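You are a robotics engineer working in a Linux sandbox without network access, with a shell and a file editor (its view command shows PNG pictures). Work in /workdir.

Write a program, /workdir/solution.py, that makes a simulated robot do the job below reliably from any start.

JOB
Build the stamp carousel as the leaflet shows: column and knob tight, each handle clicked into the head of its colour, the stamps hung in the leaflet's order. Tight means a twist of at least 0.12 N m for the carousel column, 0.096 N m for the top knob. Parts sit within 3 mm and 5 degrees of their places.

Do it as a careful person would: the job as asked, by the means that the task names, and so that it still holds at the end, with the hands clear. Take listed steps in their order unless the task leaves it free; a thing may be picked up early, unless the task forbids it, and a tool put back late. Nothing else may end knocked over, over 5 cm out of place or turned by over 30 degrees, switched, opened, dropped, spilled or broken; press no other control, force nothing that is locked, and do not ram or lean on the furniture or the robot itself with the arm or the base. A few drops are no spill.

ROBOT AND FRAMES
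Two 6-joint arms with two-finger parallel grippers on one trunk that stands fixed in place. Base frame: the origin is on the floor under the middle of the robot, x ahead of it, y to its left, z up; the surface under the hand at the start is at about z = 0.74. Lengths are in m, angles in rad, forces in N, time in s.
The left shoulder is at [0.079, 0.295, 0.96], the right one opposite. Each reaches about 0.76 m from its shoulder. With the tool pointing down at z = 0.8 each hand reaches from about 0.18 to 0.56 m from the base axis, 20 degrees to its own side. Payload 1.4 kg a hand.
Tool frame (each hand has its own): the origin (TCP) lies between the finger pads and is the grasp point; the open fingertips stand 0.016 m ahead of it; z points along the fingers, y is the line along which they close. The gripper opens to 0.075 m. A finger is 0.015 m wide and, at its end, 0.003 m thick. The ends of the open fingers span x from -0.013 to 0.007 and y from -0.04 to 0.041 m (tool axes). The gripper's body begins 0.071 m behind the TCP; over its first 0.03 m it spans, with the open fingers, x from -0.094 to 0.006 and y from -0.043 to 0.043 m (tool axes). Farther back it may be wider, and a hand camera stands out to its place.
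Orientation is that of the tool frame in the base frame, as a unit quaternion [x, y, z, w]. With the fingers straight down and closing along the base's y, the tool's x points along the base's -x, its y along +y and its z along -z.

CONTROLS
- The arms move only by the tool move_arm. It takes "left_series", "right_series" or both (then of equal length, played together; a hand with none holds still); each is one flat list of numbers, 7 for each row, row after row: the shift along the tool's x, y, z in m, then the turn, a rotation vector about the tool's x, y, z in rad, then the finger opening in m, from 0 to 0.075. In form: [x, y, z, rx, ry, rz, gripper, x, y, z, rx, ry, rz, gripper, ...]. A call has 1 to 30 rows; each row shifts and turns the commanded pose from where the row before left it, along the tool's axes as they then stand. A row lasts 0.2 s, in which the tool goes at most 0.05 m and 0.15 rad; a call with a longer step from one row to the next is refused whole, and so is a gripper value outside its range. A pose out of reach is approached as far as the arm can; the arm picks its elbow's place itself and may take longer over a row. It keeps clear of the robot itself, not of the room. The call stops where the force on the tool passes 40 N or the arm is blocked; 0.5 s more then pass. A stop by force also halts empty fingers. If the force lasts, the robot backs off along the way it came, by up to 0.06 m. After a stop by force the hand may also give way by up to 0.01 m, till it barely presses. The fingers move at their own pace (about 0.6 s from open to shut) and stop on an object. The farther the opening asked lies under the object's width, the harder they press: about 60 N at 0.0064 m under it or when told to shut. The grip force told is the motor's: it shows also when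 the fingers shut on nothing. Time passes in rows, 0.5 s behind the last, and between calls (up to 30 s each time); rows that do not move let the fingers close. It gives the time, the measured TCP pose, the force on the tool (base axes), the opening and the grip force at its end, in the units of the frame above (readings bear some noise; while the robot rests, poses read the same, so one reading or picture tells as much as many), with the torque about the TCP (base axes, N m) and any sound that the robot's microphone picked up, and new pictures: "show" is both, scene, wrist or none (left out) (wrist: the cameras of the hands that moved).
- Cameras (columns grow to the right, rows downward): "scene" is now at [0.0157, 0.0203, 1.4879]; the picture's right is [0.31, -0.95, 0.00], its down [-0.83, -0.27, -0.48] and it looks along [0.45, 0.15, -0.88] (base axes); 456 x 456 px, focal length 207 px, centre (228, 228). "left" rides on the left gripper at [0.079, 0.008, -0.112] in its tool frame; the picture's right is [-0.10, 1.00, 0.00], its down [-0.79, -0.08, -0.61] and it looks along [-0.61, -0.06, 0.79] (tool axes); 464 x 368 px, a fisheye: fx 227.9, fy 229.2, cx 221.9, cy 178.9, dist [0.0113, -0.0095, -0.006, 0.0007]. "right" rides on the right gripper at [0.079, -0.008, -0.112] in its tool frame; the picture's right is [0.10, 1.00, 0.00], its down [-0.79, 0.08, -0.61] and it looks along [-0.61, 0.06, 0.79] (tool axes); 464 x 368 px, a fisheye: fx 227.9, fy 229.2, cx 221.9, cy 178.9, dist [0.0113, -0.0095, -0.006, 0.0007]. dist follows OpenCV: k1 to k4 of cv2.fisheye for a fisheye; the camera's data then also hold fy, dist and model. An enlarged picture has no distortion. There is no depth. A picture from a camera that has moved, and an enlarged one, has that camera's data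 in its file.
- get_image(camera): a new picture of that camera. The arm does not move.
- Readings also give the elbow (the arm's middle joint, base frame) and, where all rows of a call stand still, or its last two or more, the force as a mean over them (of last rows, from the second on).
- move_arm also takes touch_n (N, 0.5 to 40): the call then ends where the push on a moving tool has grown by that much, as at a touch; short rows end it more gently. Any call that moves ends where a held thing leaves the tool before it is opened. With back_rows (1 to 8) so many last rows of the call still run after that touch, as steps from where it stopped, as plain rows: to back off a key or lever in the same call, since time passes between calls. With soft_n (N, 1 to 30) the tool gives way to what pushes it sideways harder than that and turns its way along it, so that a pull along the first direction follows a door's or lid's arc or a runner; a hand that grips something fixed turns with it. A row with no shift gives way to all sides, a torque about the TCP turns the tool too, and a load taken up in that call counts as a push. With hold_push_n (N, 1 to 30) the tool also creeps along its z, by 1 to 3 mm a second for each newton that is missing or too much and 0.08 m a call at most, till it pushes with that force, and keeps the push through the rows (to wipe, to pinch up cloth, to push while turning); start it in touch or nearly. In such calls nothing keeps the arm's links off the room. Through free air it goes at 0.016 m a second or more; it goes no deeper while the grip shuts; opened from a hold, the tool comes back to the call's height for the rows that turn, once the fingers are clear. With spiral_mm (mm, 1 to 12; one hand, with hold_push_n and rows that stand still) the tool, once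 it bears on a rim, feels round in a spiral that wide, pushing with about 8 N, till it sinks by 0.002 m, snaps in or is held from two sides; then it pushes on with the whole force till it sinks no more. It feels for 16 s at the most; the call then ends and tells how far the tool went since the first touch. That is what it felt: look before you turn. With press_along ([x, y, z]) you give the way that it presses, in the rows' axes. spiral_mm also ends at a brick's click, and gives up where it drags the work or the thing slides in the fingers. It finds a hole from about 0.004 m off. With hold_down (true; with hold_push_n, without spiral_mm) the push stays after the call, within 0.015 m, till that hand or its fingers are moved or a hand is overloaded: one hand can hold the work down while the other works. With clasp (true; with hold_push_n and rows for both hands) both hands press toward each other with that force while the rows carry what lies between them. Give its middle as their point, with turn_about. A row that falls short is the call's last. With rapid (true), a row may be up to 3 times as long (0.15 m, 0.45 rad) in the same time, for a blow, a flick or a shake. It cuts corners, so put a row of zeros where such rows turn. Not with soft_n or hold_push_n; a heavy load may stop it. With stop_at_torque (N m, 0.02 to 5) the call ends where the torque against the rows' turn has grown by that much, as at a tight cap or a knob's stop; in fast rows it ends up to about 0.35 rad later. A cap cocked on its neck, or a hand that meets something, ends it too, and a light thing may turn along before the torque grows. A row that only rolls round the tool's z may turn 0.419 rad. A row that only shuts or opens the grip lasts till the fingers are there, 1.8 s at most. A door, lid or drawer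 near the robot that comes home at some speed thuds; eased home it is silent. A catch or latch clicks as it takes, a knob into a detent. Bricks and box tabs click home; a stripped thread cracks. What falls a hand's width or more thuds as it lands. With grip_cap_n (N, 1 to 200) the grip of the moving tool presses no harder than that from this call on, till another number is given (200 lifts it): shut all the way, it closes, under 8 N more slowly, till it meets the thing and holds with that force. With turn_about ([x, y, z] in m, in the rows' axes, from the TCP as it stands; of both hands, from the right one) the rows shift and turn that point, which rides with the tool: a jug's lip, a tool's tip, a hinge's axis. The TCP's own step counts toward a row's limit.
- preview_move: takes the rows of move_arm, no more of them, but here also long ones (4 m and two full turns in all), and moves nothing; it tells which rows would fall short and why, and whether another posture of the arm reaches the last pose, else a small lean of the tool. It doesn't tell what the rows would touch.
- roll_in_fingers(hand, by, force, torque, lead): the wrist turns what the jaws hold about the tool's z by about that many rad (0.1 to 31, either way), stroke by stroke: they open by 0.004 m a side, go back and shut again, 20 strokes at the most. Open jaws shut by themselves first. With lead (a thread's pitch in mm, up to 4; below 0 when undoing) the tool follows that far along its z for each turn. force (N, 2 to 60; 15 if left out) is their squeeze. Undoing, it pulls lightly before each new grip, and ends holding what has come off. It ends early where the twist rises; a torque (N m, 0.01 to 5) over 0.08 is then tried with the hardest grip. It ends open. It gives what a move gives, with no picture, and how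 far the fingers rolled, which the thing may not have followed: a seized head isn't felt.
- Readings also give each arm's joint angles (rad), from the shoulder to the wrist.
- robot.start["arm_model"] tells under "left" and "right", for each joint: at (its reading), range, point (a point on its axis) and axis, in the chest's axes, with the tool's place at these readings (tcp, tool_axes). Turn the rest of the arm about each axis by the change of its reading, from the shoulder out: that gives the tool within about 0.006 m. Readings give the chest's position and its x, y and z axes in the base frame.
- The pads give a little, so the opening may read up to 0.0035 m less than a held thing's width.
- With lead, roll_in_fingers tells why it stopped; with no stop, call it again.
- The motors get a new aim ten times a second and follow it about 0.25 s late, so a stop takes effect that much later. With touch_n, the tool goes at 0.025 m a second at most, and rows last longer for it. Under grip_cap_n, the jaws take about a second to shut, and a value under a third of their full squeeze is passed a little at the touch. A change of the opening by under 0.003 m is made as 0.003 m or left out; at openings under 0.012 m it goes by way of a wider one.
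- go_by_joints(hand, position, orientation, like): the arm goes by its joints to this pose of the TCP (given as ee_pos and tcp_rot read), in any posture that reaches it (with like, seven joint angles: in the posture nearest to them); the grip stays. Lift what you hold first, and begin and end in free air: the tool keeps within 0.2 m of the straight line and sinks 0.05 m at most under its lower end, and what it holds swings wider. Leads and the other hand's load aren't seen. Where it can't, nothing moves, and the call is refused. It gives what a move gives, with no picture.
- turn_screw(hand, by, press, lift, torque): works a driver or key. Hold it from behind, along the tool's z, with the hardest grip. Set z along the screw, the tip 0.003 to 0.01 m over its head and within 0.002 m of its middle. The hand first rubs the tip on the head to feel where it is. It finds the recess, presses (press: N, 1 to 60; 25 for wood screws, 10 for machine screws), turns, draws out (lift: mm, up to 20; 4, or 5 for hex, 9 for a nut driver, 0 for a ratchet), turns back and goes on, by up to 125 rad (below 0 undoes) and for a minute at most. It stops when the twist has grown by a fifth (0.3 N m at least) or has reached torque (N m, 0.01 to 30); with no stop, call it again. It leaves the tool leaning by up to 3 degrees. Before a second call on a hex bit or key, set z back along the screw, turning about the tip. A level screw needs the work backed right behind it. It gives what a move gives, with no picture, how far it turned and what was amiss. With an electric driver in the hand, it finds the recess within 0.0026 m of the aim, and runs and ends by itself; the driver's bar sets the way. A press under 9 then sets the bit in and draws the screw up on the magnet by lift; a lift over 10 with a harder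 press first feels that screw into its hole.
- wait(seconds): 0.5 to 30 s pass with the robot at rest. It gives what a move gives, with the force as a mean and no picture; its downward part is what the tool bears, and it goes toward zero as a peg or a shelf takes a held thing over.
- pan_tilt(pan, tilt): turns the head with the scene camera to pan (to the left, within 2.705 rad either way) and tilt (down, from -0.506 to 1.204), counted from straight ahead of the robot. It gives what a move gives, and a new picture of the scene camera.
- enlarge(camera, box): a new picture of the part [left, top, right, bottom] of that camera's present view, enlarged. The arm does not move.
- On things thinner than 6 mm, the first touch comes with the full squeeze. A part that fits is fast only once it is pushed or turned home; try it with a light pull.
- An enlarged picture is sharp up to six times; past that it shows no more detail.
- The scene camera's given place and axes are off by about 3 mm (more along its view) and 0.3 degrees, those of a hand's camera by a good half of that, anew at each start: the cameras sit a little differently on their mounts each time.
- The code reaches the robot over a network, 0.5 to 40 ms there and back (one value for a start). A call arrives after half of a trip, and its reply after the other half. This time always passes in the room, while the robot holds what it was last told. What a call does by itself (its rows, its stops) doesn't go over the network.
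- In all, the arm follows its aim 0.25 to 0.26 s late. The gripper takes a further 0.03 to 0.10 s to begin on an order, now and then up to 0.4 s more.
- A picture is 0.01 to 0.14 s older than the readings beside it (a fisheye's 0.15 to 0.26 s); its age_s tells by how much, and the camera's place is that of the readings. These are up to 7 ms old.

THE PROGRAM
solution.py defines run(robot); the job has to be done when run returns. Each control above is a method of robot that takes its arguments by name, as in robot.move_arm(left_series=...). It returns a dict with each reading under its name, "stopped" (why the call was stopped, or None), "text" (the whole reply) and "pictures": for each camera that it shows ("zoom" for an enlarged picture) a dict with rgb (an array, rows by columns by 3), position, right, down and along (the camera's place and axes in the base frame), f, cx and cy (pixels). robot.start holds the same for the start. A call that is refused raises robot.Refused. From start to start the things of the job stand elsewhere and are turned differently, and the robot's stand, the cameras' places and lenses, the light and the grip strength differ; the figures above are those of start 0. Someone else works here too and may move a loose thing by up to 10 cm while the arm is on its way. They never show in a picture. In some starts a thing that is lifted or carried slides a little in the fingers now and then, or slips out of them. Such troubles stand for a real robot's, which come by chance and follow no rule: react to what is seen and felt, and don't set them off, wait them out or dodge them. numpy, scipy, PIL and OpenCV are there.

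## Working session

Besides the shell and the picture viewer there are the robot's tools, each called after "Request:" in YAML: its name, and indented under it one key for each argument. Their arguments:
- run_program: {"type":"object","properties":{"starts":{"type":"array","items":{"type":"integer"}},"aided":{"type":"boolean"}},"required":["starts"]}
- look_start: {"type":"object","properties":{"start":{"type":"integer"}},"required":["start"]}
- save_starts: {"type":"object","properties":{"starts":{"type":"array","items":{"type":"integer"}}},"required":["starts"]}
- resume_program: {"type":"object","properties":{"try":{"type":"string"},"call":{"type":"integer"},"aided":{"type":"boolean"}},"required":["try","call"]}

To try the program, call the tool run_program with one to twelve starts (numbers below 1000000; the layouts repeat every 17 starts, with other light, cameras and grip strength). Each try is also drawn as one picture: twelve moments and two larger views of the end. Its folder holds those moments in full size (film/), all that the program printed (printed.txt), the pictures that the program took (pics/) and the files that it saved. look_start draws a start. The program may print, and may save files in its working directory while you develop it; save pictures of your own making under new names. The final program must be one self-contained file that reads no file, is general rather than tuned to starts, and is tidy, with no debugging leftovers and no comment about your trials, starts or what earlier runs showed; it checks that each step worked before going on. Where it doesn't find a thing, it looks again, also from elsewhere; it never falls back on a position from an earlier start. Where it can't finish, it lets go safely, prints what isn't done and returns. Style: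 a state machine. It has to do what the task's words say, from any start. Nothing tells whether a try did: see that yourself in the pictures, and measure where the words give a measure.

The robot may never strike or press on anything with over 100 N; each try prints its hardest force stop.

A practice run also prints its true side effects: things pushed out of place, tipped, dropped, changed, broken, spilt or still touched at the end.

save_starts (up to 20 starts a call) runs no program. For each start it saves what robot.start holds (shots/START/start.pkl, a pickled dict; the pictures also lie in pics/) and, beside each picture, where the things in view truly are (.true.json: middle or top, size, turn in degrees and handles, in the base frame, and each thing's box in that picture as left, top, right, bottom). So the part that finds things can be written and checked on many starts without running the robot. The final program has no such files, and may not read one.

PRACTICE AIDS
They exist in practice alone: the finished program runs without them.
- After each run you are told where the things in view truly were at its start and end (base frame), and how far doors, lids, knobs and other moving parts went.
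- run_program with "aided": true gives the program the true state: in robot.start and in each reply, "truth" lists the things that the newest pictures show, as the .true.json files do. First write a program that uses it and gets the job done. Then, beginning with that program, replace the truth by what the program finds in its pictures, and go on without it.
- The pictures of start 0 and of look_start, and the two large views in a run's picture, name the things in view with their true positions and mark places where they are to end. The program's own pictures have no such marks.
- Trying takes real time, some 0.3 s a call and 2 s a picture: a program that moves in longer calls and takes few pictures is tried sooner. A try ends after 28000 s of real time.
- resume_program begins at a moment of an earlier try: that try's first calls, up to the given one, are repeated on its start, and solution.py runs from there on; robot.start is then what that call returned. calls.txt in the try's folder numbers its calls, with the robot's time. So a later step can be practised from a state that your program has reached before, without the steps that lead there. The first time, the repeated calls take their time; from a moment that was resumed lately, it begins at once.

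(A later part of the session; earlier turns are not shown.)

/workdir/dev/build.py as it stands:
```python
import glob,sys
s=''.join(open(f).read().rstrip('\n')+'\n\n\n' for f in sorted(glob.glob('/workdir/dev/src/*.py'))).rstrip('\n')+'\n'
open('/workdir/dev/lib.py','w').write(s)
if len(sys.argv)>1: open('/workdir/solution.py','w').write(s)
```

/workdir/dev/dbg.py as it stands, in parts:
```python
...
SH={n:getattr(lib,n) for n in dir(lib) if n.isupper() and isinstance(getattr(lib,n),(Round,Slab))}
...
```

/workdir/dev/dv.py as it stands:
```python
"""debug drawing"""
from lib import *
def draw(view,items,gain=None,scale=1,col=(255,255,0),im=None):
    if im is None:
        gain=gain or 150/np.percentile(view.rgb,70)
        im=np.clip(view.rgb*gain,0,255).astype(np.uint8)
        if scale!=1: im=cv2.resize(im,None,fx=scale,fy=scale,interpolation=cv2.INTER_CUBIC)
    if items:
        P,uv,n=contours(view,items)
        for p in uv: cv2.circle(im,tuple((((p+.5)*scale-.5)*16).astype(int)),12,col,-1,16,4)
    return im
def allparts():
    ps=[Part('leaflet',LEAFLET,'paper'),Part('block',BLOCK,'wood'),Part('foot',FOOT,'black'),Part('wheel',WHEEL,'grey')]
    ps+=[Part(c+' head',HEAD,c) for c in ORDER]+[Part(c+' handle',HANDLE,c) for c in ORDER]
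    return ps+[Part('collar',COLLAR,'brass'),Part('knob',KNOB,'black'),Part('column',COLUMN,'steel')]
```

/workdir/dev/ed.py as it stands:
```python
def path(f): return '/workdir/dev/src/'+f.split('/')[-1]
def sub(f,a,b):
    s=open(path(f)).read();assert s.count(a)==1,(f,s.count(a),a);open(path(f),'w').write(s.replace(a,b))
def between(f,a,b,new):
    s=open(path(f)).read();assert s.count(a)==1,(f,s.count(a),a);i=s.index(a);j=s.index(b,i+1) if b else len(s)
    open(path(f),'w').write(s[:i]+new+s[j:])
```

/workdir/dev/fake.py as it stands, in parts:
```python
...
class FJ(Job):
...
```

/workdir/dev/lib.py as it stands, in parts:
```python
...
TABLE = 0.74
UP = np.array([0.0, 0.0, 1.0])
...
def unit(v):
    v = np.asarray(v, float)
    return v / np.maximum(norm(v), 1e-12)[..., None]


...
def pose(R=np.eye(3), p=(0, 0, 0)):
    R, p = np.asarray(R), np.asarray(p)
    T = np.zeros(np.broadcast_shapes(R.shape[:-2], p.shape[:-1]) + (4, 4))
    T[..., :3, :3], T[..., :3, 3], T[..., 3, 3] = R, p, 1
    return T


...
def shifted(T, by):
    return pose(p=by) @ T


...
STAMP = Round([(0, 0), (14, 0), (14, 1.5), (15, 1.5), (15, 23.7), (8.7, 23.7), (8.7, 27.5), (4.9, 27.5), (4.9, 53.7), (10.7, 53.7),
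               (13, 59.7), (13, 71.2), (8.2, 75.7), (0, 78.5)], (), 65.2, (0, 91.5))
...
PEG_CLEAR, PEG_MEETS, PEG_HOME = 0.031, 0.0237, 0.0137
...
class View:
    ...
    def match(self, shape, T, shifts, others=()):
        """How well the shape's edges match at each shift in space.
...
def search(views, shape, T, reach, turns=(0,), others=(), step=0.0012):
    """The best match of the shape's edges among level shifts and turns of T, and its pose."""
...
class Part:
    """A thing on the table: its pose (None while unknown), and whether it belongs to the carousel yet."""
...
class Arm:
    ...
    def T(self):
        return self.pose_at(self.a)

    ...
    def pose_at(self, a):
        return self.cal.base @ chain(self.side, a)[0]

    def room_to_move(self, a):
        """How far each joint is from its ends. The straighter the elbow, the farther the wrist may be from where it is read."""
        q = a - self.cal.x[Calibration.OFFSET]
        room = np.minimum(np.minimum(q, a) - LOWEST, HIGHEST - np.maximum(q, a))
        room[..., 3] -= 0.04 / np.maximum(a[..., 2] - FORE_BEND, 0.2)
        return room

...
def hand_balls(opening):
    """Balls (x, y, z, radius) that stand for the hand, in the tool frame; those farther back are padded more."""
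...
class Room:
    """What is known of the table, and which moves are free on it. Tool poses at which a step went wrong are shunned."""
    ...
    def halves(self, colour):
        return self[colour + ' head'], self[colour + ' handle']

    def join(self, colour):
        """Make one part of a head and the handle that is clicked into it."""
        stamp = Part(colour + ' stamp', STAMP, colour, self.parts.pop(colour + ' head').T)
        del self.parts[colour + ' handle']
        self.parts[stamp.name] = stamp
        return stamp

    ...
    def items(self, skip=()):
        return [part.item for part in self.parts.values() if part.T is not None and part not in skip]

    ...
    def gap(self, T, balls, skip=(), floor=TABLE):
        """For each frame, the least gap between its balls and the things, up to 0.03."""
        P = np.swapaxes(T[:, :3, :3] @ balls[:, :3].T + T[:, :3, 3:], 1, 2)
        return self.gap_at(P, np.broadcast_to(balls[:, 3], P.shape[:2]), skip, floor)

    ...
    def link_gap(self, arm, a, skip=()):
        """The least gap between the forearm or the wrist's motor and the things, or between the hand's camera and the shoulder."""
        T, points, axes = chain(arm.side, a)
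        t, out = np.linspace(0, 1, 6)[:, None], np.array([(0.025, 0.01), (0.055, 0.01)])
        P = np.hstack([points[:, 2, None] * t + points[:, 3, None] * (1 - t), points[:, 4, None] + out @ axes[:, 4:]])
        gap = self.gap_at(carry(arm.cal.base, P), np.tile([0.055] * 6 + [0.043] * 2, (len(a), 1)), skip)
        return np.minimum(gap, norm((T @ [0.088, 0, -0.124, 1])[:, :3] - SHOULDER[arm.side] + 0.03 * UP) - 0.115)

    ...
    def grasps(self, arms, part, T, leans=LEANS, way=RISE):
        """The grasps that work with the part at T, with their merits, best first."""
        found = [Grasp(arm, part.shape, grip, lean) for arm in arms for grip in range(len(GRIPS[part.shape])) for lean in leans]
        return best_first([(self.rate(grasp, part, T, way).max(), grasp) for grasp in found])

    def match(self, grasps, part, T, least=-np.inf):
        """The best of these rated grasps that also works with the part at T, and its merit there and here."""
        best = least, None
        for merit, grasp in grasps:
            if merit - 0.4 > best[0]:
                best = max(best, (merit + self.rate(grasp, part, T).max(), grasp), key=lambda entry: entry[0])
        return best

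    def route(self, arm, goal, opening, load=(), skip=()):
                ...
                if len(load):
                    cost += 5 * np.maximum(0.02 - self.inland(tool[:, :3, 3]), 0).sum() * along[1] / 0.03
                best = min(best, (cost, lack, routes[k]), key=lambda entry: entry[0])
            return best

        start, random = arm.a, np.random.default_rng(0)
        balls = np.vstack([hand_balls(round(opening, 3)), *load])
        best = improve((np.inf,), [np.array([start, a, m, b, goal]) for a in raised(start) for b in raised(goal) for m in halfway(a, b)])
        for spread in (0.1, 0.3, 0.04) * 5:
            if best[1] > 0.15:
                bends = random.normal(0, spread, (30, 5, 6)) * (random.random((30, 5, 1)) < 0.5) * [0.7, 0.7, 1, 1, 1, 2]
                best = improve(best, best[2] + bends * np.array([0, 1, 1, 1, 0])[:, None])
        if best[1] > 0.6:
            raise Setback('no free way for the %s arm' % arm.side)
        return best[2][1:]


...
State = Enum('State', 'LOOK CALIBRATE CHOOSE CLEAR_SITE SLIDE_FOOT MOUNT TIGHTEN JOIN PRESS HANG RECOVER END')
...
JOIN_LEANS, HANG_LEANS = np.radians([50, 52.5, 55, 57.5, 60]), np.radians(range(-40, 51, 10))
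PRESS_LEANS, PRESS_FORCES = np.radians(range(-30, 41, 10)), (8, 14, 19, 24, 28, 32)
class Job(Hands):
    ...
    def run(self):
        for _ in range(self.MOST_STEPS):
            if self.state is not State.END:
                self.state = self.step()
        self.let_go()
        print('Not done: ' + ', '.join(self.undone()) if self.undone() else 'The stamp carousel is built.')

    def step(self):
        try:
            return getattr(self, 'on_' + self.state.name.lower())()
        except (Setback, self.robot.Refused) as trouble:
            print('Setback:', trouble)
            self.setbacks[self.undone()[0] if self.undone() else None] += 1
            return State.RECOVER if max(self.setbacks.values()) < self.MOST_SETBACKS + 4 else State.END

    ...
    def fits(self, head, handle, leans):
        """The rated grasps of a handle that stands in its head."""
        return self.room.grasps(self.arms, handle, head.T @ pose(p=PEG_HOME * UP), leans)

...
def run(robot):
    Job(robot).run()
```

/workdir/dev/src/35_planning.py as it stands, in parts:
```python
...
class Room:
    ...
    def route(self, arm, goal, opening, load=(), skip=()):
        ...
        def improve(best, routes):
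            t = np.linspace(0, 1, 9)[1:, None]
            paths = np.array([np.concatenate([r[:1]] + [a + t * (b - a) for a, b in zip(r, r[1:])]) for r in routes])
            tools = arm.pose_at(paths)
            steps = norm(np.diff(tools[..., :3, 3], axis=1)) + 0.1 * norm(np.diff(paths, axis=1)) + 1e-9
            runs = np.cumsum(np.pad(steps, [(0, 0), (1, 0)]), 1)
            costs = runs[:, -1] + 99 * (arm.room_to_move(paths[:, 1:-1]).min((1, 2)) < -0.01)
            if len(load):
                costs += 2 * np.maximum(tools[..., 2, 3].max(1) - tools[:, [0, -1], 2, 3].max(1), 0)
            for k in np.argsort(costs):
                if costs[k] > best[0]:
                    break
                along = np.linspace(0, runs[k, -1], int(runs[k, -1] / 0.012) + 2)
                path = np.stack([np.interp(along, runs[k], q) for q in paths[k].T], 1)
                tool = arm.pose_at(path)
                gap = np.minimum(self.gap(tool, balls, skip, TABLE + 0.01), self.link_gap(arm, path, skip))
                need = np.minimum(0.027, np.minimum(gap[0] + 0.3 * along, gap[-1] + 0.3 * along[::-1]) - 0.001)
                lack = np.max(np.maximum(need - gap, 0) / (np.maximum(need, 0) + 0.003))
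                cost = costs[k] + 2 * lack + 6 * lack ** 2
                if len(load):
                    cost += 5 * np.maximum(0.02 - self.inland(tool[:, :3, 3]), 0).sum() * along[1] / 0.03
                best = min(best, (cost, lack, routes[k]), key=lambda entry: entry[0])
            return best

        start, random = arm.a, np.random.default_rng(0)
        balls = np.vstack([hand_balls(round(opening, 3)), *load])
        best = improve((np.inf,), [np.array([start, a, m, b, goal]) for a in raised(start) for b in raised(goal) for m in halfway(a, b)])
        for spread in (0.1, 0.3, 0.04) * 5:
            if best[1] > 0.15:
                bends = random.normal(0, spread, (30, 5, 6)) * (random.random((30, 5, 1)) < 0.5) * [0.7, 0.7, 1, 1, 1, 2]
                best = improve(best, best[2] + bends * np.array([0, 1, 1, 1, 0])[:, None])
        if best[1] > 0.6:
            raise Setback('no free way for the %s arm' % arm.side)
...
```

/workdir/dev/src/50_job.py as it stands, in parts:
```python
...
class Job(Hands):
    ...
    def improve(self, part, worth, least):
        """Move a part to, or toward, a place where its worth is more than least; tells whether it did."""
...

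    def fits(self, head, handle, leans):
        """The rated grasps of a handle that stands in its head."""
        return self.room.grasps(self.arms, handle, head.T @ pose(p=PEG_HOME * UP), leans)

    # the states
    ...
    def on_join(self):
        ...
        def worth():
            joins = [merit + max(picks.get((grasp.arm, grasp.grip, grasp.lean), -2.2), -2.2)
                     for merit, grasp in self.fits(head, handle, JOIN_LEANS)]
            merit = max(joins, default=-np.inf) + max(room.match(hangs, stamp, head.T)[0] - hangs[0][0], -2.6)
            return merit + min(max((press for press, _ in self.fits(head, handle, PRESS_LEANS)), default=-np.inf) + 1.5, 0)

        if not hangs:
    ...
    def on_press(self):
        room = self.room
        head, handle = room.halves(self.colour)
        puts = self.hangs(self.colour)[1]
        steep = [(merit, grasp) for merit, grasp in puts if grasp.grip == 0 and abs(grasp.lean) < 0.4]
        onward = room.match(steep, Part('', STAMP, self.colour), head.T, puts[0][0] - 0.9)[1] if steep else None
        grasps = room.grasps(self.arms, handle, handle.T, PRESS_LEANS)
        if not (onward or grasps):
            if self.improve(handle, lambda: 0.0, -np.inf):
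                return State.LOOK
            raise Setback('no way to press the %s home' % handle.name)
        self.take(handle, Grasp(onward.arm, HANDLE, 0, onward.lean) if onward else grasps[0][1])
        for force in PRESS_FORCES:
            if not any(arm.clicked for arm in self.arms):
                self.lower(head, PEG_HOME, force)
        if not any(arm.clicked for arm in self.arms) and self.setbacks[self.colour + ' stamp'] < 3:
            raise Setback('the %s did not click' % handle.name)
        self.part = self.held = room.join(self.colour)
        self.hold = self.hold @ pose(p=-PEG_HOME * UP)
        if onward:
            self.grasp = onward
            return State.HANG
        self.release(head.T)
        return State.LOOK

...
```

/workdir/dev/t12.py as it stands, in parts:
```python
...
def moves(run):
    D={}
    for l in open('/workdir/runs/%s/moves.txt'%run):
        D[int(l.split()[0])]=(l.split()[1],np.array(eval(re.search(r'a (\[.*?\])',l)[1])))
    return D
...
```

```bash
cd /workdir/dev; pgrep -af fake.py; grep -A1 '## 8' ../tmp/f2.txt | cut -c1-1500; grep -A1 '## 0' ../tmp/f1.txt | cut -c1-1200; cat ../solution.py
```

```text
## 8 223s site [0.41 0.19 0.  ] n 131 worst -1.3 
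   oH[L0 -5 -0.2 -0.2]>30,29 rh[L0 -80 -0.1 -0.2]>36,-8 gh[R1 -85 -0.6 -0.3]>27,11 knob[L0 0 -0.1 -0.1]>30,36 foot[L0 15 -1.3]drag10 column[L1 120 -0.6 -0.6]>28,-13 column[R1 60 -0.9 -0.5]>30,17 column[L0 0 -0.2 -0.2]IN wheel[L0 10 -0.5 -0.1]IN collar[L0 0 -0.5 -0.3]IN knob[L0 0 -0.2 -0.4]IN rh[R0 60 -0.3 -0.3]IN rh[L0 20 -0.2 -0.2]HANG oh[R1 60 -1.0 -0.5]IN oh[L0 20 -0.3 -0.2]HANG yh[R0 85 -0.1 -0.1]>35,-12 yh[L0 60 -0.5 -0.3]IN yh[L0 20 -0.5 -0.2]HANG gh[R0 60 -0.4 -0.3]IN gh[R0 55 -0.4 -0.3]>33,-12 gh[R0 55 -0.3 -0.3]IN gh[R0 55 -0.4 -0.3]>33,-12 gh[R0 55 -0.3 -0.3]IN gh[R0 55 -0.4 -0.3]>33,-12 gh[R0 55 -0.3 -0.3]IN gh[R0 55 -0.4 -0.3]>33,-12 gh[R0 55 -0.3 -0.3]IN gh[R0 55 -0.4 -0.3]>33,-12 gh[R0 55 -0.3 -0.3]IN gh[R0 55 -0.4 -0.3]>33,-12 gh[R0 55 -0.3 -0.3]IN gh[R0 55 -0.4 -0.3]>33,-12 gh[R0 55 -0.3 -0.3]IN gh[R0 55 -0.4 -0.3]>33,-12 gh[R0 55 -0.3 -0.3]IN gh[R0 55 -0.4 -0.3]>33,-12 gh[R0 55 -0.3 -0.3]IN gh[R0 55 -0.4 -0.3]>33,-12 gh[R0 55 -0.3 -0.3]IN gh[R0 55 -0.4 -0.3]>33,-12 gh[R0 55 -0.3 -0.3]IN gh[R0 55 -0.4 -0.3]>33,-12 gh[R0 55 -0.3 -0.3]IN gh[R0 55 -0.4 -0.3]>33,-12 gh[R0 55 -0.3 -0.3]IN gh[R0 55 -0.4 -0.3]>33,-12 gh[R0 55 -0.3 -0.3]IN gh[R0 55 -0.4 -0.3]>33,-12 gh[R0 55 -0.3 -0.3]IN gh[R0 55 -0.4 -0.3]>33,-12 gh[R0 55 -0.3 -0.3]IN gh[R0 55 -0.4 -0.3]>33,-12 gh[R0 55 -0.3 -0.3]IN gh[R0 55 -0.4 -0.3]>33,-12 gh[R0 55 -0.3 -0.3]IN gh[R0 55 -0.4 -0.3]>33,-12 gh[R0 55 -0.3 -0.3]IN gh[R0 55 -0.4 -0.3]>33,-12 gh[R0 55 -0.3 -0.3]IN gh[R0 55 -0.4 -0.3]>33,-12 gh[R0 55 -0.3
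## 0 111s site [0.35 0.32 0.  ] n 25 worst -0.9 
   foot[L0 0 -0.7]drag9 column[L1 -55 -0.6 -0.6]>41,20 column[L0 0 -0.3 -0.1]IN wheel[L0 0 -0.4 -0.2]IN collar[L0 0 -0.5 -0.1]IN knob[R0 40 -0.3 -0.1]>38,11 knob[L0 0 -0.1 -0.3]IN rh[L1 60 -0.9 -0.6]IN rh[L0 10 -0.1 -0.2]HANG oh[R0 -85 -0.1 -0.2]>35,5 oh[R0 60 -0.3 -0.3]IN oh[L0 10 -0.1 -0.2]HANG yh[L0 105 -0.2 -0.2]>35,5 yh[R0 60 -0.3 -0.4]IN yh[L0 0 -0.1 -0.1]HANG gH[R0 45 -0.3 -0.3]>43,10 gh[L1 60 -0.9 -0.5]IN gh[L0 10 -0.1 -0.3]HANG -0.1]>41,13 gS[L0 10 -0.1 -0.3]HANG bH[R0 45 -0.6 -0.3]>38,15 bh[L0 110 -0.3 -0.2]>34,0 bh[R0 60 -0.3 -0.3]IN bh[L0 0 -0.1 -0.2]HANG ph[L0 50 -0.3 -0.2]IN ph[L0 20 -0.8 -0.2]HANG
import sys
sys.path.insert(0,'/workdir/dev')
from dbg import *
def run(robot):
    drive(robot, stop=lambda J: sum(J.setbacks.values())>=9)
```

```bash
cd /workdir/dev; export OMP_NUM_THREADS=1 OPENBLAS_NUM_THREADS=1; cat > t15.py <<'EOF'
from fake import *
import fake
fake.DRAW=0
J=FJ(8)
while True:
    J.state=J.step()
    if J.state is State.JOIN and J.colour=='green': break
room=J.room;head,handle=room.halves('green')
print('head',head.place,'handle',handle.place,'site',J.site)
sh=lambda L:[(round(m,2),g.arm.side[0],g.grip,round(np.degrees(g.lean))) for m,g in L[:5]]
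print('press',sh(J.fits(head,handle,PRESS_LEANS)));print('join',sh(J.fits(head,handle,JOIN_LEANS)));print('pickhead',sh(room.grasps(J.arms,head,head.T)))
hangs=J.hangs('green')[1][:6];print('hangs',sh(hangs),room.match(hangs,Part('',STAMP,'green'),head.T))
while J.state is not State.PRESS: J.state=J.step()
print('press now',sh(room.grasps(J.arms,handle,handle.T,PRESS_LEANS)),sh(room.grasps(J.arms,handle,handle.T,PRESS_LEANS,0*UP)))
EOF
(python3 t15.py > ../tmp/t15.txt 2>&1 &)
cat > t16.py <<'EOF'
from fake import *
import fake,traceback
fake.DRAW=0
J=FJ(0)
f0=Room.route
def route(s,arm,goal,opening,load=(),skip=()):
    try: return f0(s,arm,goal,opening,load,skip)
    except Setback:
        print('start',arm.a,arm.T[:3,3],'goal',goal,arm.pose_at(goal)[:3,3],[p.name for p in skip],'wheel',s['wheel'].place)
        balls=np.vstack([hand_balls(round(opening,3)),*load]);A=np.array([arm.a,goal])
        print('gaps',s.gap(arm.pose_at(A),balls,skip,TABLE+.01)*1000,s.link_gap(arm,A,skip)*1000)
        pickle.dump((arm.a,goal,opening,load),open('/workdir/tmp/route0.pkl','wb'))
        A=np.linspace(arm.a,goal,15);print(s.gap(arm.pose_at(A),balls,skip,TABLE+.01)*1000,'\n',s.link_gap(arm,A,skip)*1000,'\n',arm.pose_at(A)[:,:3,3].T)
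        sys.exit()
Room.route=route
J.run()
EOF
python3 t16.py; sleep 20; cat ../tmp/t15.txt
```

```text
start [-0.54  0.65  1.49  0.81 -0.02 -0.  ] [0.42 0.11 0.83] goal [ 0.22 -0.22  2.35  0.88 -0.14 -0.66] [0.25 0.37 0.89] ['green stamp'] wheel [0.35 0.32 0.86]
gaps [10.   14.53] [30. 30.]
[ 10.    20.51  30.    30.    30.    14.22   0.     0.5   -1.73 -13.37 -10.64   0.     0.5    2.    14.53] 
 [30. 30. 30. 30. 30. 30. 30. 30. 30. 30. 30. 30. 30. 30. 30.] 
 [[0.42 0.42 0.42 0.41 0.41 0.4  0.38 0.37 0.36 0.34 0.33 0.31 0.29 0.27 0.25]
 [0.11 0.13 0.16 0.18 0.21 0.23 0.25 0.27 0.29 0.31 0.32 0.34 0.35 0.36 0.37]
 [0.83 0.84 0.85 0.86 0.87 0.88 0.88 0.89 0.89 0.89 0.9  0.9  0.9  0.89 0.89]]
```

```bash
cd /workdir/dev; sleep 45; cat ../tmp/t15.txt
```

```text
head [ 0.71 -0.16  0.75] handle [0.31 0.08 0.75] site [0.41 0.19 0.  ]
press [(np.float64(-1.43), 'r', 3, 40)]
join [(np.float64(-0.3), 'r', 0, 55), (np.float64(-0.3), 'r', 0, 58), (np.float64(-0.31), 'r', 0, 53), (np.float64(-0.31), 'r', 0, 60), (np.float64(-0.33), 'r', 0, 50)]
pickhead [(np.float64(-0.49), 'r', 0, 50), (np.float64(-0.54), 'r', 0, 45), (np.float64(-0.63), 'r', 1, 53), (np.float64(-0.65), 'r', 1, 50), (np.float64(-0.68), 'r', 1, 45)]
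hangs [(np.float64(-0.19), 'l', 0, 10), (np.float64(-0.24), 'l', 0, 20), (np.float64(-0.26), 'l', 1, 10), (np.float64(-0.29), 'r', 0, 40), (np.float64(-0.3), 'l', 1, 20)] (np.float64(-0.6495038843502942), <lib.Grasp object at 0x7f05d0c59810>)
press now [] []
```

```bash
cd /workdir/dev; export OMP_NUM_THREADS=1 OPENBLAS_NUM_THREADS=1; python3 - <<'EOF'
from ed import *
sub('50_job.py','''            return merit + min(max((press for press, _ in self.fits(head, handle, PRESS_LEANS)), default=-np.inf) + 1.5, 0)
''','''            presses = room.grasps(self.arms, handle, shifted(head.T, PEG_HOME * UP + 0.01 * unit(head.place)), PRESS_LEANS)
            return merit + min(max((press for press, grasp in presses if grasp.grip < 2), default=-np.inf) + 1.5, 0)
''')
sub('50_job.py','''        if not (onward or grasps):
            if self.improve(''','''        if not (onward or grasps):
            self.moves[head] -= 4
            if self.improve(''')
sub('50_job.py','''    def fits(self, head, handle, leans):
        """The rated grasps of a handle that stands in its head."""
        return self.room.grasps(self.arms, handle, head.T @ pose(p=PEG_HOME * UP), leans)
''','''    def fits(self, head, handle):
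        """The rated grasps with which a handle can be stood in its head."""
        return self.room.grasps(self.arms, handle, head.T @ pose(p=PEG_HOME * UP), JOIN_LEANS)
''')
s=open(path('50_job.py')).read().replace('self.fits(head, handle, JOIN_LEANS)','self.fits(head, handle)');open(path('50_job.py'),'w').write(s)
EOF
python3 build.py
cat > t16.py <<'EOF'
from fake import *
import fake,traceback
fake.DRAW=0
J=FJ(0)
f0=Room.route
def route(s,arm,goal,opening,load=(),skip=()):
    try: return f0(s,arm,goal,opening,load,skip)
    except Setback:
        import dbg
        arm.robot=arm.job=None;arm.reply=None
        with open('/workdir/tmp/route0.pkl','wb') as f: dbg.Pk(f).dump((s,arm,goal,opening,load,skip))
        sys.exit()
Room.route=route
J.run()
EOF
(timeout 500 python3 fake.py 8 7 4 5 > ../tmp/f1.txt 2>&1 &); python3 t16.py; ls -la ../tmp/route0.pkl
```

```text
-rw-r--r-- 1 agent agent 11894 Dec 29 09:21 ../tmp/route0.pkl
```

```bash
cd /workdir/dev; export OMP_NUM_THREADS=1 OPENBLAS_NUM_THREADS=1; cat > t17.py <<'EOF'
from fake import *
import dbg,inspect,textwrap
class U(pickle.Unpickler):
    def persistent_load(s,k): return dbg.SH.get(k)
room,arm,goal,opening,load,skip=U(open('/workdir/tmp/route0.pkl','rb')).load()
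src=textwrap.dedent(inspect.getsource(Room.route))
src=src.replace("    for spread in (0.1, 0.3, 0.04) * 5:","    print('first',best[:2])\n    for spread in (0.1, 0.3, 0.04) * 12:").replace("    if best[1] > 0.6:","            print('%.2f'%best[1],end=' ')\n    return best[2]\n    if 0:")
exec(src,lib.__dict__)
t=time.time();r=lib.route(room,arm,goal,opening,load,skip);print(time.time()-t)
print(r,arm.pose_at(r)[:,:3,3])
path=np.concatenate([np.linspace(a,b,8) for a,b in zip(r,r[1:])]);balls=np.vstack([hand_balls(round(opening,3)),*load])
print(room.gap(arm.pose_at(path),balls,skip,TABLE+.01)*1000);print(room.link_gap(arm,path,skip)*1000);print(arm.room_to_move(path).min(1),arm.room_to_move(path).argmin(1))
EOF
python3 t17.py
```

```text
first (np.float64(7.01455138798184), np.float64(0.8166666666666653))
0.82 0.82 0.82 0.82 0.82 0.80 0.80 0.80 0.80 0.80 0.80 0.77 0.77 0.77 0.77 0.77 0.77 0.77 0.77 0.77 0.77 0.62 0.62 0.45 0.45 0.45 0.41 0.41 0.41 0.41 0.41 0.41 0.24 0.24 0.24 0.24 11.774759531021118
[[-0.5  0.7  1.5  0.8 -0.  -0. ]
 [-0.5  0.4  1.7  0.7 -0.1 -0.1]
 [-0.3 -0.1  2.2  1.  -0.1 -0. ]
 [ 0.3 -0.3  2.3  1.  -0.1 -0.5]
 [ 0.2 -0.2  2.3  0.9 -0.1 -0.7]] [[0.4 0.1 0.8]
 [0.4 0.1 0.9]
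 [0.2 0.3 0.9]
 [0.2 0.4 0.9]
 [0.3 0.4 0.9]]
[10.  15.2 20.3 25.3 30.  30.  30.  30.  30.  30.  30.  30.  25.5 21.7 27.6 22.6 22.6 28.  21.8 20.3 20.2 19.9 23.  29.5 29.5 26.5 23.3 20.4 17.9 16.3 15.5 14.5]
[30.  30.  30.  30.  30.  30.  30.  30.  30.  30.  30.  30.  30.  30.  30.  23.6 23.6 21.6 20.3 19.8 20.  20.9 22.5 24.7 24.7 25.9 27.4 29.2 30.  30.  30.  30. ]
[0.7 0.7 0.7 0.7 0.8 0.8 0.8 0.8 0.8 0.7 0.7 0.7 0.6 0.6 0.5 0.5 0.5 0.5 0.5 0.5 0.5 0.5 0.5 0.5 0.5 0.5 0.5 0.6 0.6 0.6 0.6 0.6] [3 3 3 3 3 3 3 3 3 3 3 3 3 3 3 3 3 3 3 3 3 3 3 3 3 3 3 3 3 3 3 3]
```

```bash
cd /workdir/dev; export OMP_NUM_THREADS=1 OPENBLAS_NUM_THREADS=1; python3 - <<'EOF'
from ed import *
sub('35_planning.py','''                lack = np.max(np.maximum(need - gap, 0) / (np.maximum(need, 0) + 0.003))
                cost = costs[k] + 2 * lack + 6 * lack ** 2
''','''                lacks = np.maximum(need - gap, 0) / (np.maximum(need, 0) + 0.003)
                lack = lacks.max()
                cost = costs[k] + 2 * lack + 6 * lack ** 2 + 30 * np.square(lacks).sum() * along[1]
''')
sub('35_planning.py','''        for spread in (0.1, 0.3, 0.04) * 5:
            if best[1] > 0.15:
''','''        for tries, spread in enumerate((0.1, 0.3, 0.04) * 15):
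            if best[1] > (0.15 if tries < 15 else 0.35):
''')
EOF
python3 build.py; cat > t17.py <<'EOF'
from fake import *
import dbg,inspect,textwrap
class U(pickle.Unpickler):
    def persistent_load(s,k): return dbg.SH.get(k)
room,arm,goal,opening,load,skip=U(open('/workdir/tmp/route0.pkl','rb')).load()
src0=textwrap.dedent(inspect.getsource(Room.route))
for seed in range(5):
    src=src0.replace('default_rng(0)','default_rng(%d)'%seed).replace("    if best[1] > 0.6:","            print('%.2f'%best[1],end=' ')\n    return best[2]\n    if 0:")
    exec(src,lib.__dict__)
    t=time.time();r=lib.route(room,arm,goal,opening,load,skip);print(time.time()-t)
EOF
python3 t17.py; cat ../tmp/f1.txt | cut -c1-900
```

```text
0.32 0.32 0.27 0.27 0.27 0.27 0.27 0.27 0.27 0.27 0.27 0.27 0.28 0.28 0.27 6.0940070152282715
0.49 0.39 0.21 0.14 3.580169677734375
0.32 0.32 0.19 0.18 0.18 0.04 4.0389626026153564
0.40 0.40 0.26 0.26 0.26 0.26 0.20 0.20 0.20 0.20 0.20 0.20 0.22 0.22 0.11 6.307840585708618
0.36 0.36 0.24 0.24 0.24 0.25 0.25 0.24 0.27 0.26 0.26 0.23 0.23 0.23 0.13 6.745192527770996
```

```bash
cd /workdir/runs; sed -n '/take red handle/,/does not go onto/p' 052_start41/log.txt | grep -v settle | tail -48 | sed 's/  */ /g' | cut -c1-120; echo; awk '/take column left grip 0/{f=1} f{print} /does not go onto/{exit}' 052_start43/log.txt | grep -v settle | tail -45| sed 's/  */ /g' | cut -c1-120
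```

```text
 [1108] sight foot 0.77 [-0.1 -0.3 -0. 2. ]
 [1108] wheel tilt 31 stamps [ 0.1 0.3 -0. ] [ 0.7 -0.2 0. ] [-2.1 0.6 -0.1] [ 0.1 0.7 -0. ] [ 1.7 0.4 -0.1]
== [1108] JOIN ['purple stamp'] robot 2114 s, real 3012 s
 [1108] take purple handle right grip 3 lean -70 merit -2.19 at [668.5 -90.4 753.6]
 [1110] locate(0) 0.90 [-0.6 0.2 0.1 -0.8 2.9 -0.3]
 [1110] sight purple handle 0.96 [ 0.5 -0.6 -0. 5.4]
 [1116] took: opening 8.5 (width 9.8)
 [1117] put purple handle at [397.3 -89.4 753.6]
 [1119] locate(0) 1.00 [-1.2 0.5 0.9 -0.5 1.1 -0.2]
 [1119] hold 1.00 [ 0.9 -0.5 -0. -0. 0. -0. ]
 [1124] locate(0) 0.88 [-0.4 0.1 0.5 -1.3 1.6 1. ]
 [1124] sight purple handle 1.00 [-2.4 -1.7 -0. 38.5]
== [1124] LOOK ['purple stamp'] robot 2157 s, real 3059 s
 [1134] sight foot 0.79 [-0. -0. -0. -0.2]
 [1134] wheel tilt 28 stamps [ 0.2 0.3 -0. ] [ 0.7 -0.2 0. ] [-2.1 0.6 -0.1] [ 0.1 0.6 -0. ] [ 1.6 0.5 -0.1]
== [1134] JOIN ['purple stamp'] robot 2162 s, real 3069 s
 [1134] take purple handle right grip 0 lean 50 merit -0.32 at [395.8 -91.4 753.6]
 [1137] locate(0) 0.99 [-2. 0.1 1.8 1.8 0.1 -1.4]
 [1137] sight purple handle 1.00 [-0.2 -0.1 0. 12. ]
 [1142] took: opening 25.3 (width 26.0)
 [1145] locate(0) 0.91 [ 0.6 0. -0.2 -0.3 -3.2 1. ]
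 [1146] hold 0.92 [-0. -0.3 -1.8 0.4 -2.7 -0.5]
 [1146] sight purple head 0.85 [-0.3 0.2 -0. -0. ]
 [1147] lower 28.7 () -> [-1.7 -1.9 26.2] [6. 4.4]
 [1154] lower 19.7 (1.0,) -> [-1.3 -3.3 14.8] [ 8.2 10.9]
 [1155] lower 14.7 (1.0,) -> [-0.8 -2. 14.9] [6.7 7.3]
== [1158] LOOK ['purple stamp'] robot 2213 s, real 3123 s
 [1168] sight foot 0.77 [-0. 0. -0. -0.1]
 [1168] wheel tilt 27 stamps [ 0.2 0.3 -0. ] [ 0.6 -0.3 0. ] [-2.1 0.6 -0.1] [ 0.2 0.6 -0. ] [ 1.5 0.5 -0.1]
 [1168] confirm moved purple head [-0.9 -2.9 -0. 0. ]
 [1168] confirm moved purple handle [-1.5 -2.8 0. 0. ]
== [1168] PRESS ['purple stamp'] robot 2220 s, real 3133 s
 [1168] take purple handle left grip 0 lean 10 merit -0.10 at [387.1 66. 806.7]
 [1170] locate(0) 0.81 [ 1.4 0.1 0. -0.8 1.1 0.9]
 [1170] sight purple handle 0.89 [-0.1 0.1 0. 0. ]
 [1179] took: opening 25.3 (width 26.0)
 [1180] heard: snap
 [1180] lower 13.7 (8,) -> [ 1.1 0.9 14. ] [-5.6 -2.7]
== [1180] HANG ['purple stamp'] robot 2244 s, real 3152 s
 [1183] locate(0) 0.83 [-0.1 -0.1 -0.5 -0.3 -0.1 2.5]
 [1185] locate(0) 0.85 [-0.2 -0.2 0.1 0.3 -0.2 -1.1]
 [1185] sight wheel 0.81 [-0.1 0.1 -0. 1.1]
 [1186] hold 0.76 [-0.9 -1.4 0. 0.4 0.1 -0.1]
== [1194] LOOK [] robot 2268 s, real 3192 s
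 [1204] sight foot 0.78 [ 0.1 -0. -0. 0.2]
 [1204] wheel tilt 27 stamps [ 0.3 0.3 -0. ] [ 0.7 -0.3 0. ] [-2.1 0.5 -0.1] [ 0.2 0.5 -0. ] [ 1.5 0.5 -0.1] [-1. -1.3 -
!! [1204] The stamp carousel is built.
END real 3201

 [150] take column left grip 0 lean 0 merit -0.24 at [392.8 159.5 800. ]
 [152] locate(0) 0.87 [-0.2 0.1 0.5 2.7 -0.1 -2.3]
 [152] sight column 0.91 [-0.1 0.2 0. -0. ]
 [156] took: opening 17.1 (width 18.0)
 [159] locate(0) 0.85 [ 0.2 -0.2 0.9 0.3 1.1 -4.4]
 [160] hold 0.88 [ 0.9 0.6 -1.9 -3.9 2. 0. ]
 [160] sight foot 0.69 [ 0.8 1.1 0. -0. ]
 [161] lower 39.3 () -> [ 0.7 -1.2 39.7] [-1.3 0. ]
 [171] lower 30.3 (1.0,) -> [ 2.1 0. 36.3] [-2.9 2.4]
 [172] lower 39.3 () -> [ 0.8 -0.2 41. ] [-5.4 1.5]
 [180] lower 30.3 (1.0,) -> [ 1.9 -1.2 36. ] [-1.7 2.2]
 [181] lower 39.3 () -> [ 2.3 1.2 40.5] [-7.9 1.9]
 [182] locate(0) 0.79 [-0. 0. 0.4 -1.3 1.7 -0.7]
 [183] hold 0.89 [ 0. -0.1 -0. 0.5 -0.5 -0. ]
 [183] sight foot 0.66 [-0. 0.1 0. -0. ]
 [184] lower 39.3 () -> [-0.3 0.6 38.7] [3.4 2.7]
 [191] lower 30.3 (1.0,) -> [ 2.4 0.2 36.5] [-1.6 4.4]
 [192] lower 39.3 () -> [-1.7 0.4 39.2] [7. 2.7]
 [200] lower 30.3 (1.0,) -> [ 2.7 -0. 36.3] [-2.8 4. ]
 [201] lower 39.3 () -> [-0.2 -0.6 39.5] [2.7 4. ]
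 [202] locate(0) 0.79 [-0.2 1.2 -0.1 1.3 2.4 2.2]
 [203] hold 0.88 [-0.2 0.1 -0. 0.5 -0.5 -0. ]
 [203] sight foot 0.62 [-0.1 0.2 0. -0. ]
 [204] lower 39.3 () -> [-0. 0.4 39.4] [3.6 4.4]
 [210] lower 30.3 (1.0,) -> [ 0.7 -1.3 36.4] [4.8 2.8]
 [211] lower 39.3 () -> [ 1.9 1. 42.8] [-8. 3.2]
 [220] lower 30.3 (1.0,) -> [ 3. -0.4 36.2] [-2.4 5. ]
 [221] lower 39.3 () -> [ 0.5 0.1 41.8] [-1.8 3.7]
 [222] locate(0) 0.78 [ 0.4 0.2 0.2 -1.8 0. 0.9]
 [223] hold 0.88 [-0.1 0.1 -0. 0.6 -0.4 -0. ]
 [223] sight foot 0.67 [ 0.1 -0.1 0. -0. ]
 [224] lower 39.3 () -> [-1.8 -1.6 39.7] [3.4 4.7]
 [232] lower 30.3 (1.0,) -> [ 1.7 1.2 36.5] [0.6 7.3]
 [233] lower 39.3 () -> [-2.3 -0.2 38.3] [11.4 6.1]
 [240] lower 30.3 (1.0,) -> [ 0.9 -0.7 36.5] [-0.9 9.1]
!! [240] Setback: the column does not go onto the foot
```

```bash
cd /workdir/dev; cat > ent.py <<'EOF'
import sys,re,glob,numpy as np
np.set_printoptions(precision=1,suppress=True,linewidth=190)
from collections import Counter
num=lambda l:[float(x) for x in re.findall(r'-?\d+\.\d*',l)]
C={}
for d in sorted(sum([glob.glob('/workdir/runs/%s*'%a) for a in sys.argv[1:]],[])):
    L=open(d+'/log.txt').read().splitlines();cur=None
    for l in L+['==']:
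        if ' take ' in l or l.startswith('=='):
            if cur and cur['att']:
                k=cur['name'].split()[1] if 'handle' in cur['name'] else cur['name'].split()[0]
                C.setdefault(k,Counter())[len(cur['att'])]+=1
                if len(cur['att'])>2: print(d[-11:],cur['n'],cur['name'],'hold',np.array(cur['hold'][0])[[1,2,3,5]],'h-mouth',np.array([a[4]-a[0]-4 for a in cur['att']]))
            cur=None
            if ' take ' in l: cur=dict(name=' '.join(l.split()[2:9]),n=l.split()[0],hold=[],att=[])
        elif cur:
            if ' hold ' in l: cur['hold'].append(num(l))
            if re.search(r'lower (30.3|126.0|138.0|19.7) \(1.0',l): cur['att'].append(num(l))
for k,v in C.items(): print(k,sorted(v.items()))
EOF
python3 ent.py 050 051 052; cat ../tmp/f1.txt | cut -c1-1000
```

```text
050_start20 [145] column left grip 0 lean 0 merit hold [ 0.9 -0.1 -2.2 -0.7] h-mouth [ 0.4  0.2 -0.1 -0.  -4.4]
050_start21 [231] collar left grip 0 lean 10 merit hold [-0.6 -0.1  0.   0.6] h-mouth [ 3.   2.7  3.3  3.5 -6.5]
050_start21 [306] knob left grip 0 lean 0 merit hold [ 0.1 -0.   0.  -0.2] h-mouth [ 3.1  3.3  3.   2.6 -2.2]
050_start25 [667] orange handle right grip 1 lean 60 hold [-0.1 -0.  -0.   0.8] h-mouth [-0.2 -0.2 -9.1]
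The stamp carousel is built.
## 8 141s site [0.41 0.19 0.  ] n 27 worst -1.3 
   oH[L0 -5 -0.2 -0.2]>30,29 rh[L0 -80 -0.1 -0.2]>36,-8 gh[R1 -85 -0.6 -0.3]>27,11 knob[L0 0 -0.1 -0.1]>30,36 foot[L0 15 -1.3]drag10 column[L1 120 -0.6 -0.6]>28,-13 column[R1 60 -0.9 -0.5]>30,17 column[L0 0 -0.2 -0.2]IN wheel[L0 10 -0.5 -0.1]IN collar[L0 0 -0.5 -0.3]IN knob[L0 0 -0.2 -0.4]IN rh[R0 60 -0.3 -0.3]IN rh[L0 20 -0.2 -0.2]HANG oh[R1 60 -1.0 -0.5]IN oh[L0 20 -0.3 -0.2]HANG yh[R0 85 -0.1 -0.1]>35,-12 yh[L0 60 -0.5 -0.3]IN yh[L0 20 -0.5 -0.2]HANG gH[R0 50 -0.5 -0.4]>53,6 gh[R0 60 -0.4 -0.3]IN gh[L0 20 -0.2 -0.2]HANG bh[R1 60 -0.6 -0.4]IN bh[R0 40 -0.3 bS[R0 40 -0.3 -0.3]HANG ph[R0 115 -0.6 -0.4]>33,-12 ph[R0 50 -0.3 -0.4]IN ph[L0 20 -0.1 -0.2]HANGTraceback (most recent call last):
  File "/workdir/dev/ent.py", line 7, in <module>
    L=open(d+'/log.txt').read().splitlines();cur=None
      ~~~~^^^^^^^^^^^^^^
FileNotFoundError: [Errno 2] No such file or directory: '/workdir/runs/051_start21/log.txt'
```

```bash
cd /workdir/dev; python3 ent.py 050 052 047 046 045
```

```text
047_start10 [119] column left grip 0 lean 0 merit hold [-0.9 -0.2 -0.   0.4] h-mouth [-1.3 -1.9 -1.8 -3.2]
/047_start7 [271] knob left grip 0 lean 0 merit hold [ 0.1  0.3 -0.   0.1] h-mouth [ 1.2  1.2  1.1 -3.4]
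050_start20 [145] column left grip 0 lean 0 merit hold [ 0.9 -0.1 -2.2 -0.7] h-mouth [ 0.4  0.2 -0.1 -0.  -4.4]
050_start21 [231] collar left grip 0 lean 10 merit hold [-0.6 -0.1  0.   0.6] h-mouth [ 3.   2.7  3.3  3.5 -6.5]
050_start21 [306] knob left grip 0 lean 0 merit hold [ 0.1 -0.   0.  -0.2] h-mouth [ 3.1  3.3  3.   2.6 -2.2]
050_start25 [667] orange handle right grip 1 lean 60 hold [-0.1 -0.  -0.   0.8] h-mouth [-0.2 -0.2 -9.1]
052_start39 [675] yellow handle left grip 1 lean 50 hold [-0.1  0.5  0.  -0.2] h-mouth [ 2.9  2.9  3.5  3.4  2.3 -5.8]
052_start40 [158] column left grip 0 lean 0 merit hold [-0.1  0.3 -0.   1.7] h-mouth [-0.5 -0.3 -1.  -0.8 -3.6]
052_start41 [450] red handle right grip 0 lean 60 hold [ 0.9  0.2  0.  -0.3] h-mouth [2.2 1.8 1.3 1.8 2.2 1.1 0.8 1. ]
052_start42 [216] column left grip 0 lean 0 merit hold [-0.8  0.3  2.3 21.3] h-mouth [ 0.7  0.5 -4.4]
052_start42 [719] yellow handle left grip 0 lean 60 hold [ 1.4  0.5  0.  -0.8] h-mouth [ 0.3  0.6  0.5 -7.9]
052_start43 [150] column left grip 0 lean 0 merit hold [ 0.9  0.6 -1.9  2. ] h-mouth [2.  1.7 2.2 2.  2.1 1.9 2.2 2.2]
052_start44 [802] green handle left grip 0 lean 60 hold [-0.   0.6 -0.   0. ] h-mouth [ 0.4  0.5  1.6 -7.6]
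052_start47 [1029] purple handle left grip 0 lean 53 hold [-1.  -0.2 -0.   0.5] h-mouth [ 0.   0.1  0.2  0.1 -8.5]
column [(1, 15), (2, 3), (3, 1), (4, 1), (5, 2), (8, 1)]
wheel [(1, 17), (2, 2)]
collar [(1, 16), (2, 2), (5, 1)]
knob [(1, 15), (2, 1), (4, 1), (5, 1)]
handle [(1, 67), (2, 13), (3, 1), (4, 2), (5, 1), (6, 1), (8, 1)]
```

```bash
cd /workdir/runs; awk '/\[675\] take/{f=1} f{print} /\[743\]/{exit}' 052_start39/log.txt | sed 's/  */ /g' | cut -c1-120; awk '/\[450\] take/{f=1} f{print} /\[595\]/{exit}' 052_start41/log.txt | grep -v 'lower 28.7' | sed 's/  */ /g' | cut -c1-120; ls 052_start39/v | awk '$1>"0675" && $1<"0743"' | xargs; ls 052_start41/v | awk '$1>"0450" && $1<"0590"' | xargs
```

```text
 [675] take yellow handle left grip 1 lean 50 merit -0.77 at [481. 229.6 753.6]
 [677] locate(0) 0.82 [ 0.5 -0.2 -1.9 4.1 -0.9 7.5]
 [677] sight yellow handle 0.85 [-0.3 -0.5 -0. 15.5]
 [680] settle(2) [-0.5 0.2 0.8 -6.3 5.5 5.6]
 [685] settle(4) [ 0. 0.7 0. -0.9 2.9 0.8]
 [686] took: opening 25.0 (width 26.0)
 [690] locate(0) 0.83 [0.5 0.1 0.7 1. 0.5 1.8]
 [691] hold 0.68 [-0.1 0.5 0. -0.9 -0.2 1. ]
 [691] sight yellow head 0.81 [ 0.4 -0.1 0. -0. ]
 [692] lower 28.7 () -> [ 0.6 0.5 26.8] [-1.8 -7.3]
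 [699] lower 19.7 (1.0,) -> [ 7.4 -7.1 26.6] [-26.4 27. ]
 [700] lower 28.7 () -> [ 1.8 0.4 24.8] [ -5.6 -10.4]
 [707] lower 19.7 (1.0,) -> [ 6.8 -8.4 26.6] [-24.7 27.8]
 [708] lower 28.7 () -> [ 1.6 0.5 24.1] [-4.6 -6.2]
 [709] locate(0) 0.80 [-0.3 -1. 0.6 0.9 1. 0.9]
 [710] hold 0.76 [ 0.5 -0.3 -0.5 -1.1 -22.6 1.3]
 [710] sight yellow head 0.74 [ 0.5 -0. 0. 0. ]
 [711] lower 28.7 () -> [ 1.5 -0.7 26.5] [-3.8 -6.7]
 [719] lower 19.7 (1.0,) -> [11.2 -7.2 27.2] [-35.2 25.3]
 [720] lower 28.7 () -> [ 1.4 0.9 25. ] [-1.4 -6. ]
 [728] lower 19.7 (1.0,) -> [10.5 -7.3 27.1] [-34.3 21.4]
 [729] lower 28.7 () -> [ 0.1 0.7 24.9] [ 2.8 -5.3]
 [730] locate(0) 0.80 [ 0.6 -0.4 0.4 1.6 0. 1.7]
 [731] hold 0.85 [ 0.1 -0.1 0. -0.8 0. 0.9]
 [731] sight yellow head 0.76 [ 0.4 0.1 -0. 0.1]
 [732] lower 28.7 () -> [-0.4 0.4 25.1] [ 6.5 -6.7]
 [735] lower 19.7 (1.0,) -> [ 3.5 -7.2 26. ] [-10.2 26. ]
 [736] lower 28.7 () -> [ 0.5 1.2 25.3] [ -2.9 -10. ]
 [739] lower 19.7 (1.0,) -> [ 0.4 2.1 17.9] [ 8.9 -8.3]
 [740] lower 14.7 (1.0,) -> [ 3.4 -2.4 18. ] [-3.5 6.2]
== [743] LOOK ['yellow stamp'] robot 1464 s, real 2068 s
 [450] take red handle right grip 0 lean 60 merit -0.36 at [434.8 -22.4 753.6]
 [452] locate(0) 0.92 [-1.3 0.5 -0.5 1.1 1.8 0.4]
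 [452] sight red handle 0.92 [ 0. -0.2 -0. 3.2]
 [454] settle(1) [-0. -0.4 -0.9 -6.6 -7.8 2.9]
 [455] settle(0) [-0.6 -0.2 0.2 -6.2 0.5 -2. ]
 [456] took: opening 25.3 (width 26.0)
 [460] locate(0) 0.89 [ 1.6 -1.4 -0.2 -2.9 1. -3.4]
 [461] hold 0.81 [ 0.9 0.2 0. 0.1 -0.3 -0.2]
 [461] sight red head 0.79 [ 0. 0.6 0. -0. ]
 [469] lower 19.7 (1.0,) -> [ 3.1 4.7 25.9] [-14.1 -21. ]
 [479] lower 19.7 (1.0,) -> [ 1.4 4.4 25.5] [-11.1 -17.1]
 [481] locate(0) 0.87 [-0.1 0.1 0.2 -1.3 -0.4 0.9]
 [482] hold 0.80 [ 0.1 -0.1 0. -0. -0.2 0.1]
 [482] sight red head 0.77 [-0. 0.3 0. -0. ]
 [490] lower 19.7 (1.0,) -> [-0.4 2.4 25. ] [-10. -9.6]
 [501] lower 19.7 (1.0,) -> [ 2. 4.1 25.5] [ -8.6 -14. ]
 [503] locate(0) 0.87 [-0. -0.1 0.1 0.8 0.9 -0.8]
 [504] hold 0.79 [ 0.1 -0.1 0. 0.1 -0.1 -0.1]
 [504] sight red head 0.80 [0.2 0.3 0. 0. ]
 [512] lower 19.7 (1.0,) -> [ 1.6 5.2 25.9] [-10.4 -15.2]
 [523] lower 19.7 (1.0,) -> [ 3.1 1.6 24.8] [-11.6 -9.2]
 [525] locate(0) 0.86 [-1.5 1.2 0.1 -1.4 -0.5 0.5]
 [526] hold 0.80 [ 0.3 0.1 0. 0.1 -1. -0.1]
 [526] sight red head 0.72 [ 0.4 0.1 0. -0.1]
 [530] lower 19.7 (1.0,) -> [ 1.2 2.1 24.5] [-7.1 -3.8]
 [536] lower 19.7 (1.0,) -> [ 1.3 3.4 24.7] [ -6.8 -10.2]
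!! [536] Setback: the red handle does not go onto the red head
== [536] RECOVER ['red stamp'] robot 1108 s, real 1610 s
 [537] put red handle at [436.3 -22.3 753.6]
 [540] locate(0) 0.90 [ 0.7 -1.8 0.1 -2.9 -2.9 -4.7]
 [540] hold 0.96 [ 0.1 -0.1 0. 0. -0. -0. ]
 [545] locate(0) 0.87 [-0.8 -0.8 0. -1.4 1.6 0.4]
 [545] sight red handle 0.93 [-1.3 0.8 -0. 0.6]
== [545] LOOK ['red stamp'] robot 1129 s, real 1638 s
 [555] sight foot 0.69 [ 0. 0. -0. -0.2]
 [555] sought green handle: (array([556.7, 280.8, 753.6]), 'tilt 83', 'moved 0.0')
== [555] JOIN ['red stamp'] robot 1135 s, real 1655 s
 [555] take red handle right grip 0 lean 60 merit -0.36 at [435.2 -23.4 753.6]
 [557] locate(0) 0.90 [-0.3 -0.6 0.2 -0.4 -1.4 -1.1]
 [557] sight red handle 0.95 [ 0. -0. -0. 1.5]
 [559] settle(1) [-0.8 -0. 0.7 -3.5 -1.7 -0.4]
 [562] settle(2) [-0.3 -0.2 -0.6 -3.5 -1. 1. ]
 [563] took: opening 25.3 (width 26.0)
 [567] locate(0) 0.87 [-0. 0. 0.2 -0.1 1.6 -1.2]
 [568] hold 0.93 [-0.4 0.1 0. 0.1 -0.9 -0.1]
 [568] sight red head 0.76 [0.3 0.1 0. 0. ]
 [576] lower 19.7 (1.0,) -> [ 2.5 2.4 24.8] [ -8.5 -11.3]
 [581] lower 19.7 (1.0,) -> [-1.5 -2. 15.6] [ 8.6 16.7]
 [582] lower 14.7 (1.0,) -> [-0.1 0.1 16. ] [2.9 6.5]
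== [585] LOOK ['red stamp'] robot 1197 s, real 1733 s
 [595] sight foot 0.69 [ 0. 0. -0. 0.1]
0675_0.jpg 0677_0.jpg 0691_0.jpg 0691_1.jpg 0710_0.jpg 0710_1.jpg 0731_0.jpg 0731_1.jpg
0450_0.jpg 0452_0.jpg 0461_0.jpg 0461_1.jpg 0482_0.jpg 0482_1.jpg 0504_0.jpg 0504_1.jpg 0526_0.jpg 0526_1.jpg 0540_0.jpg 0545_0.jpg 0555_0.jpg 0557_0.jpg 0568_0.jpg 0568_1.jpg
```

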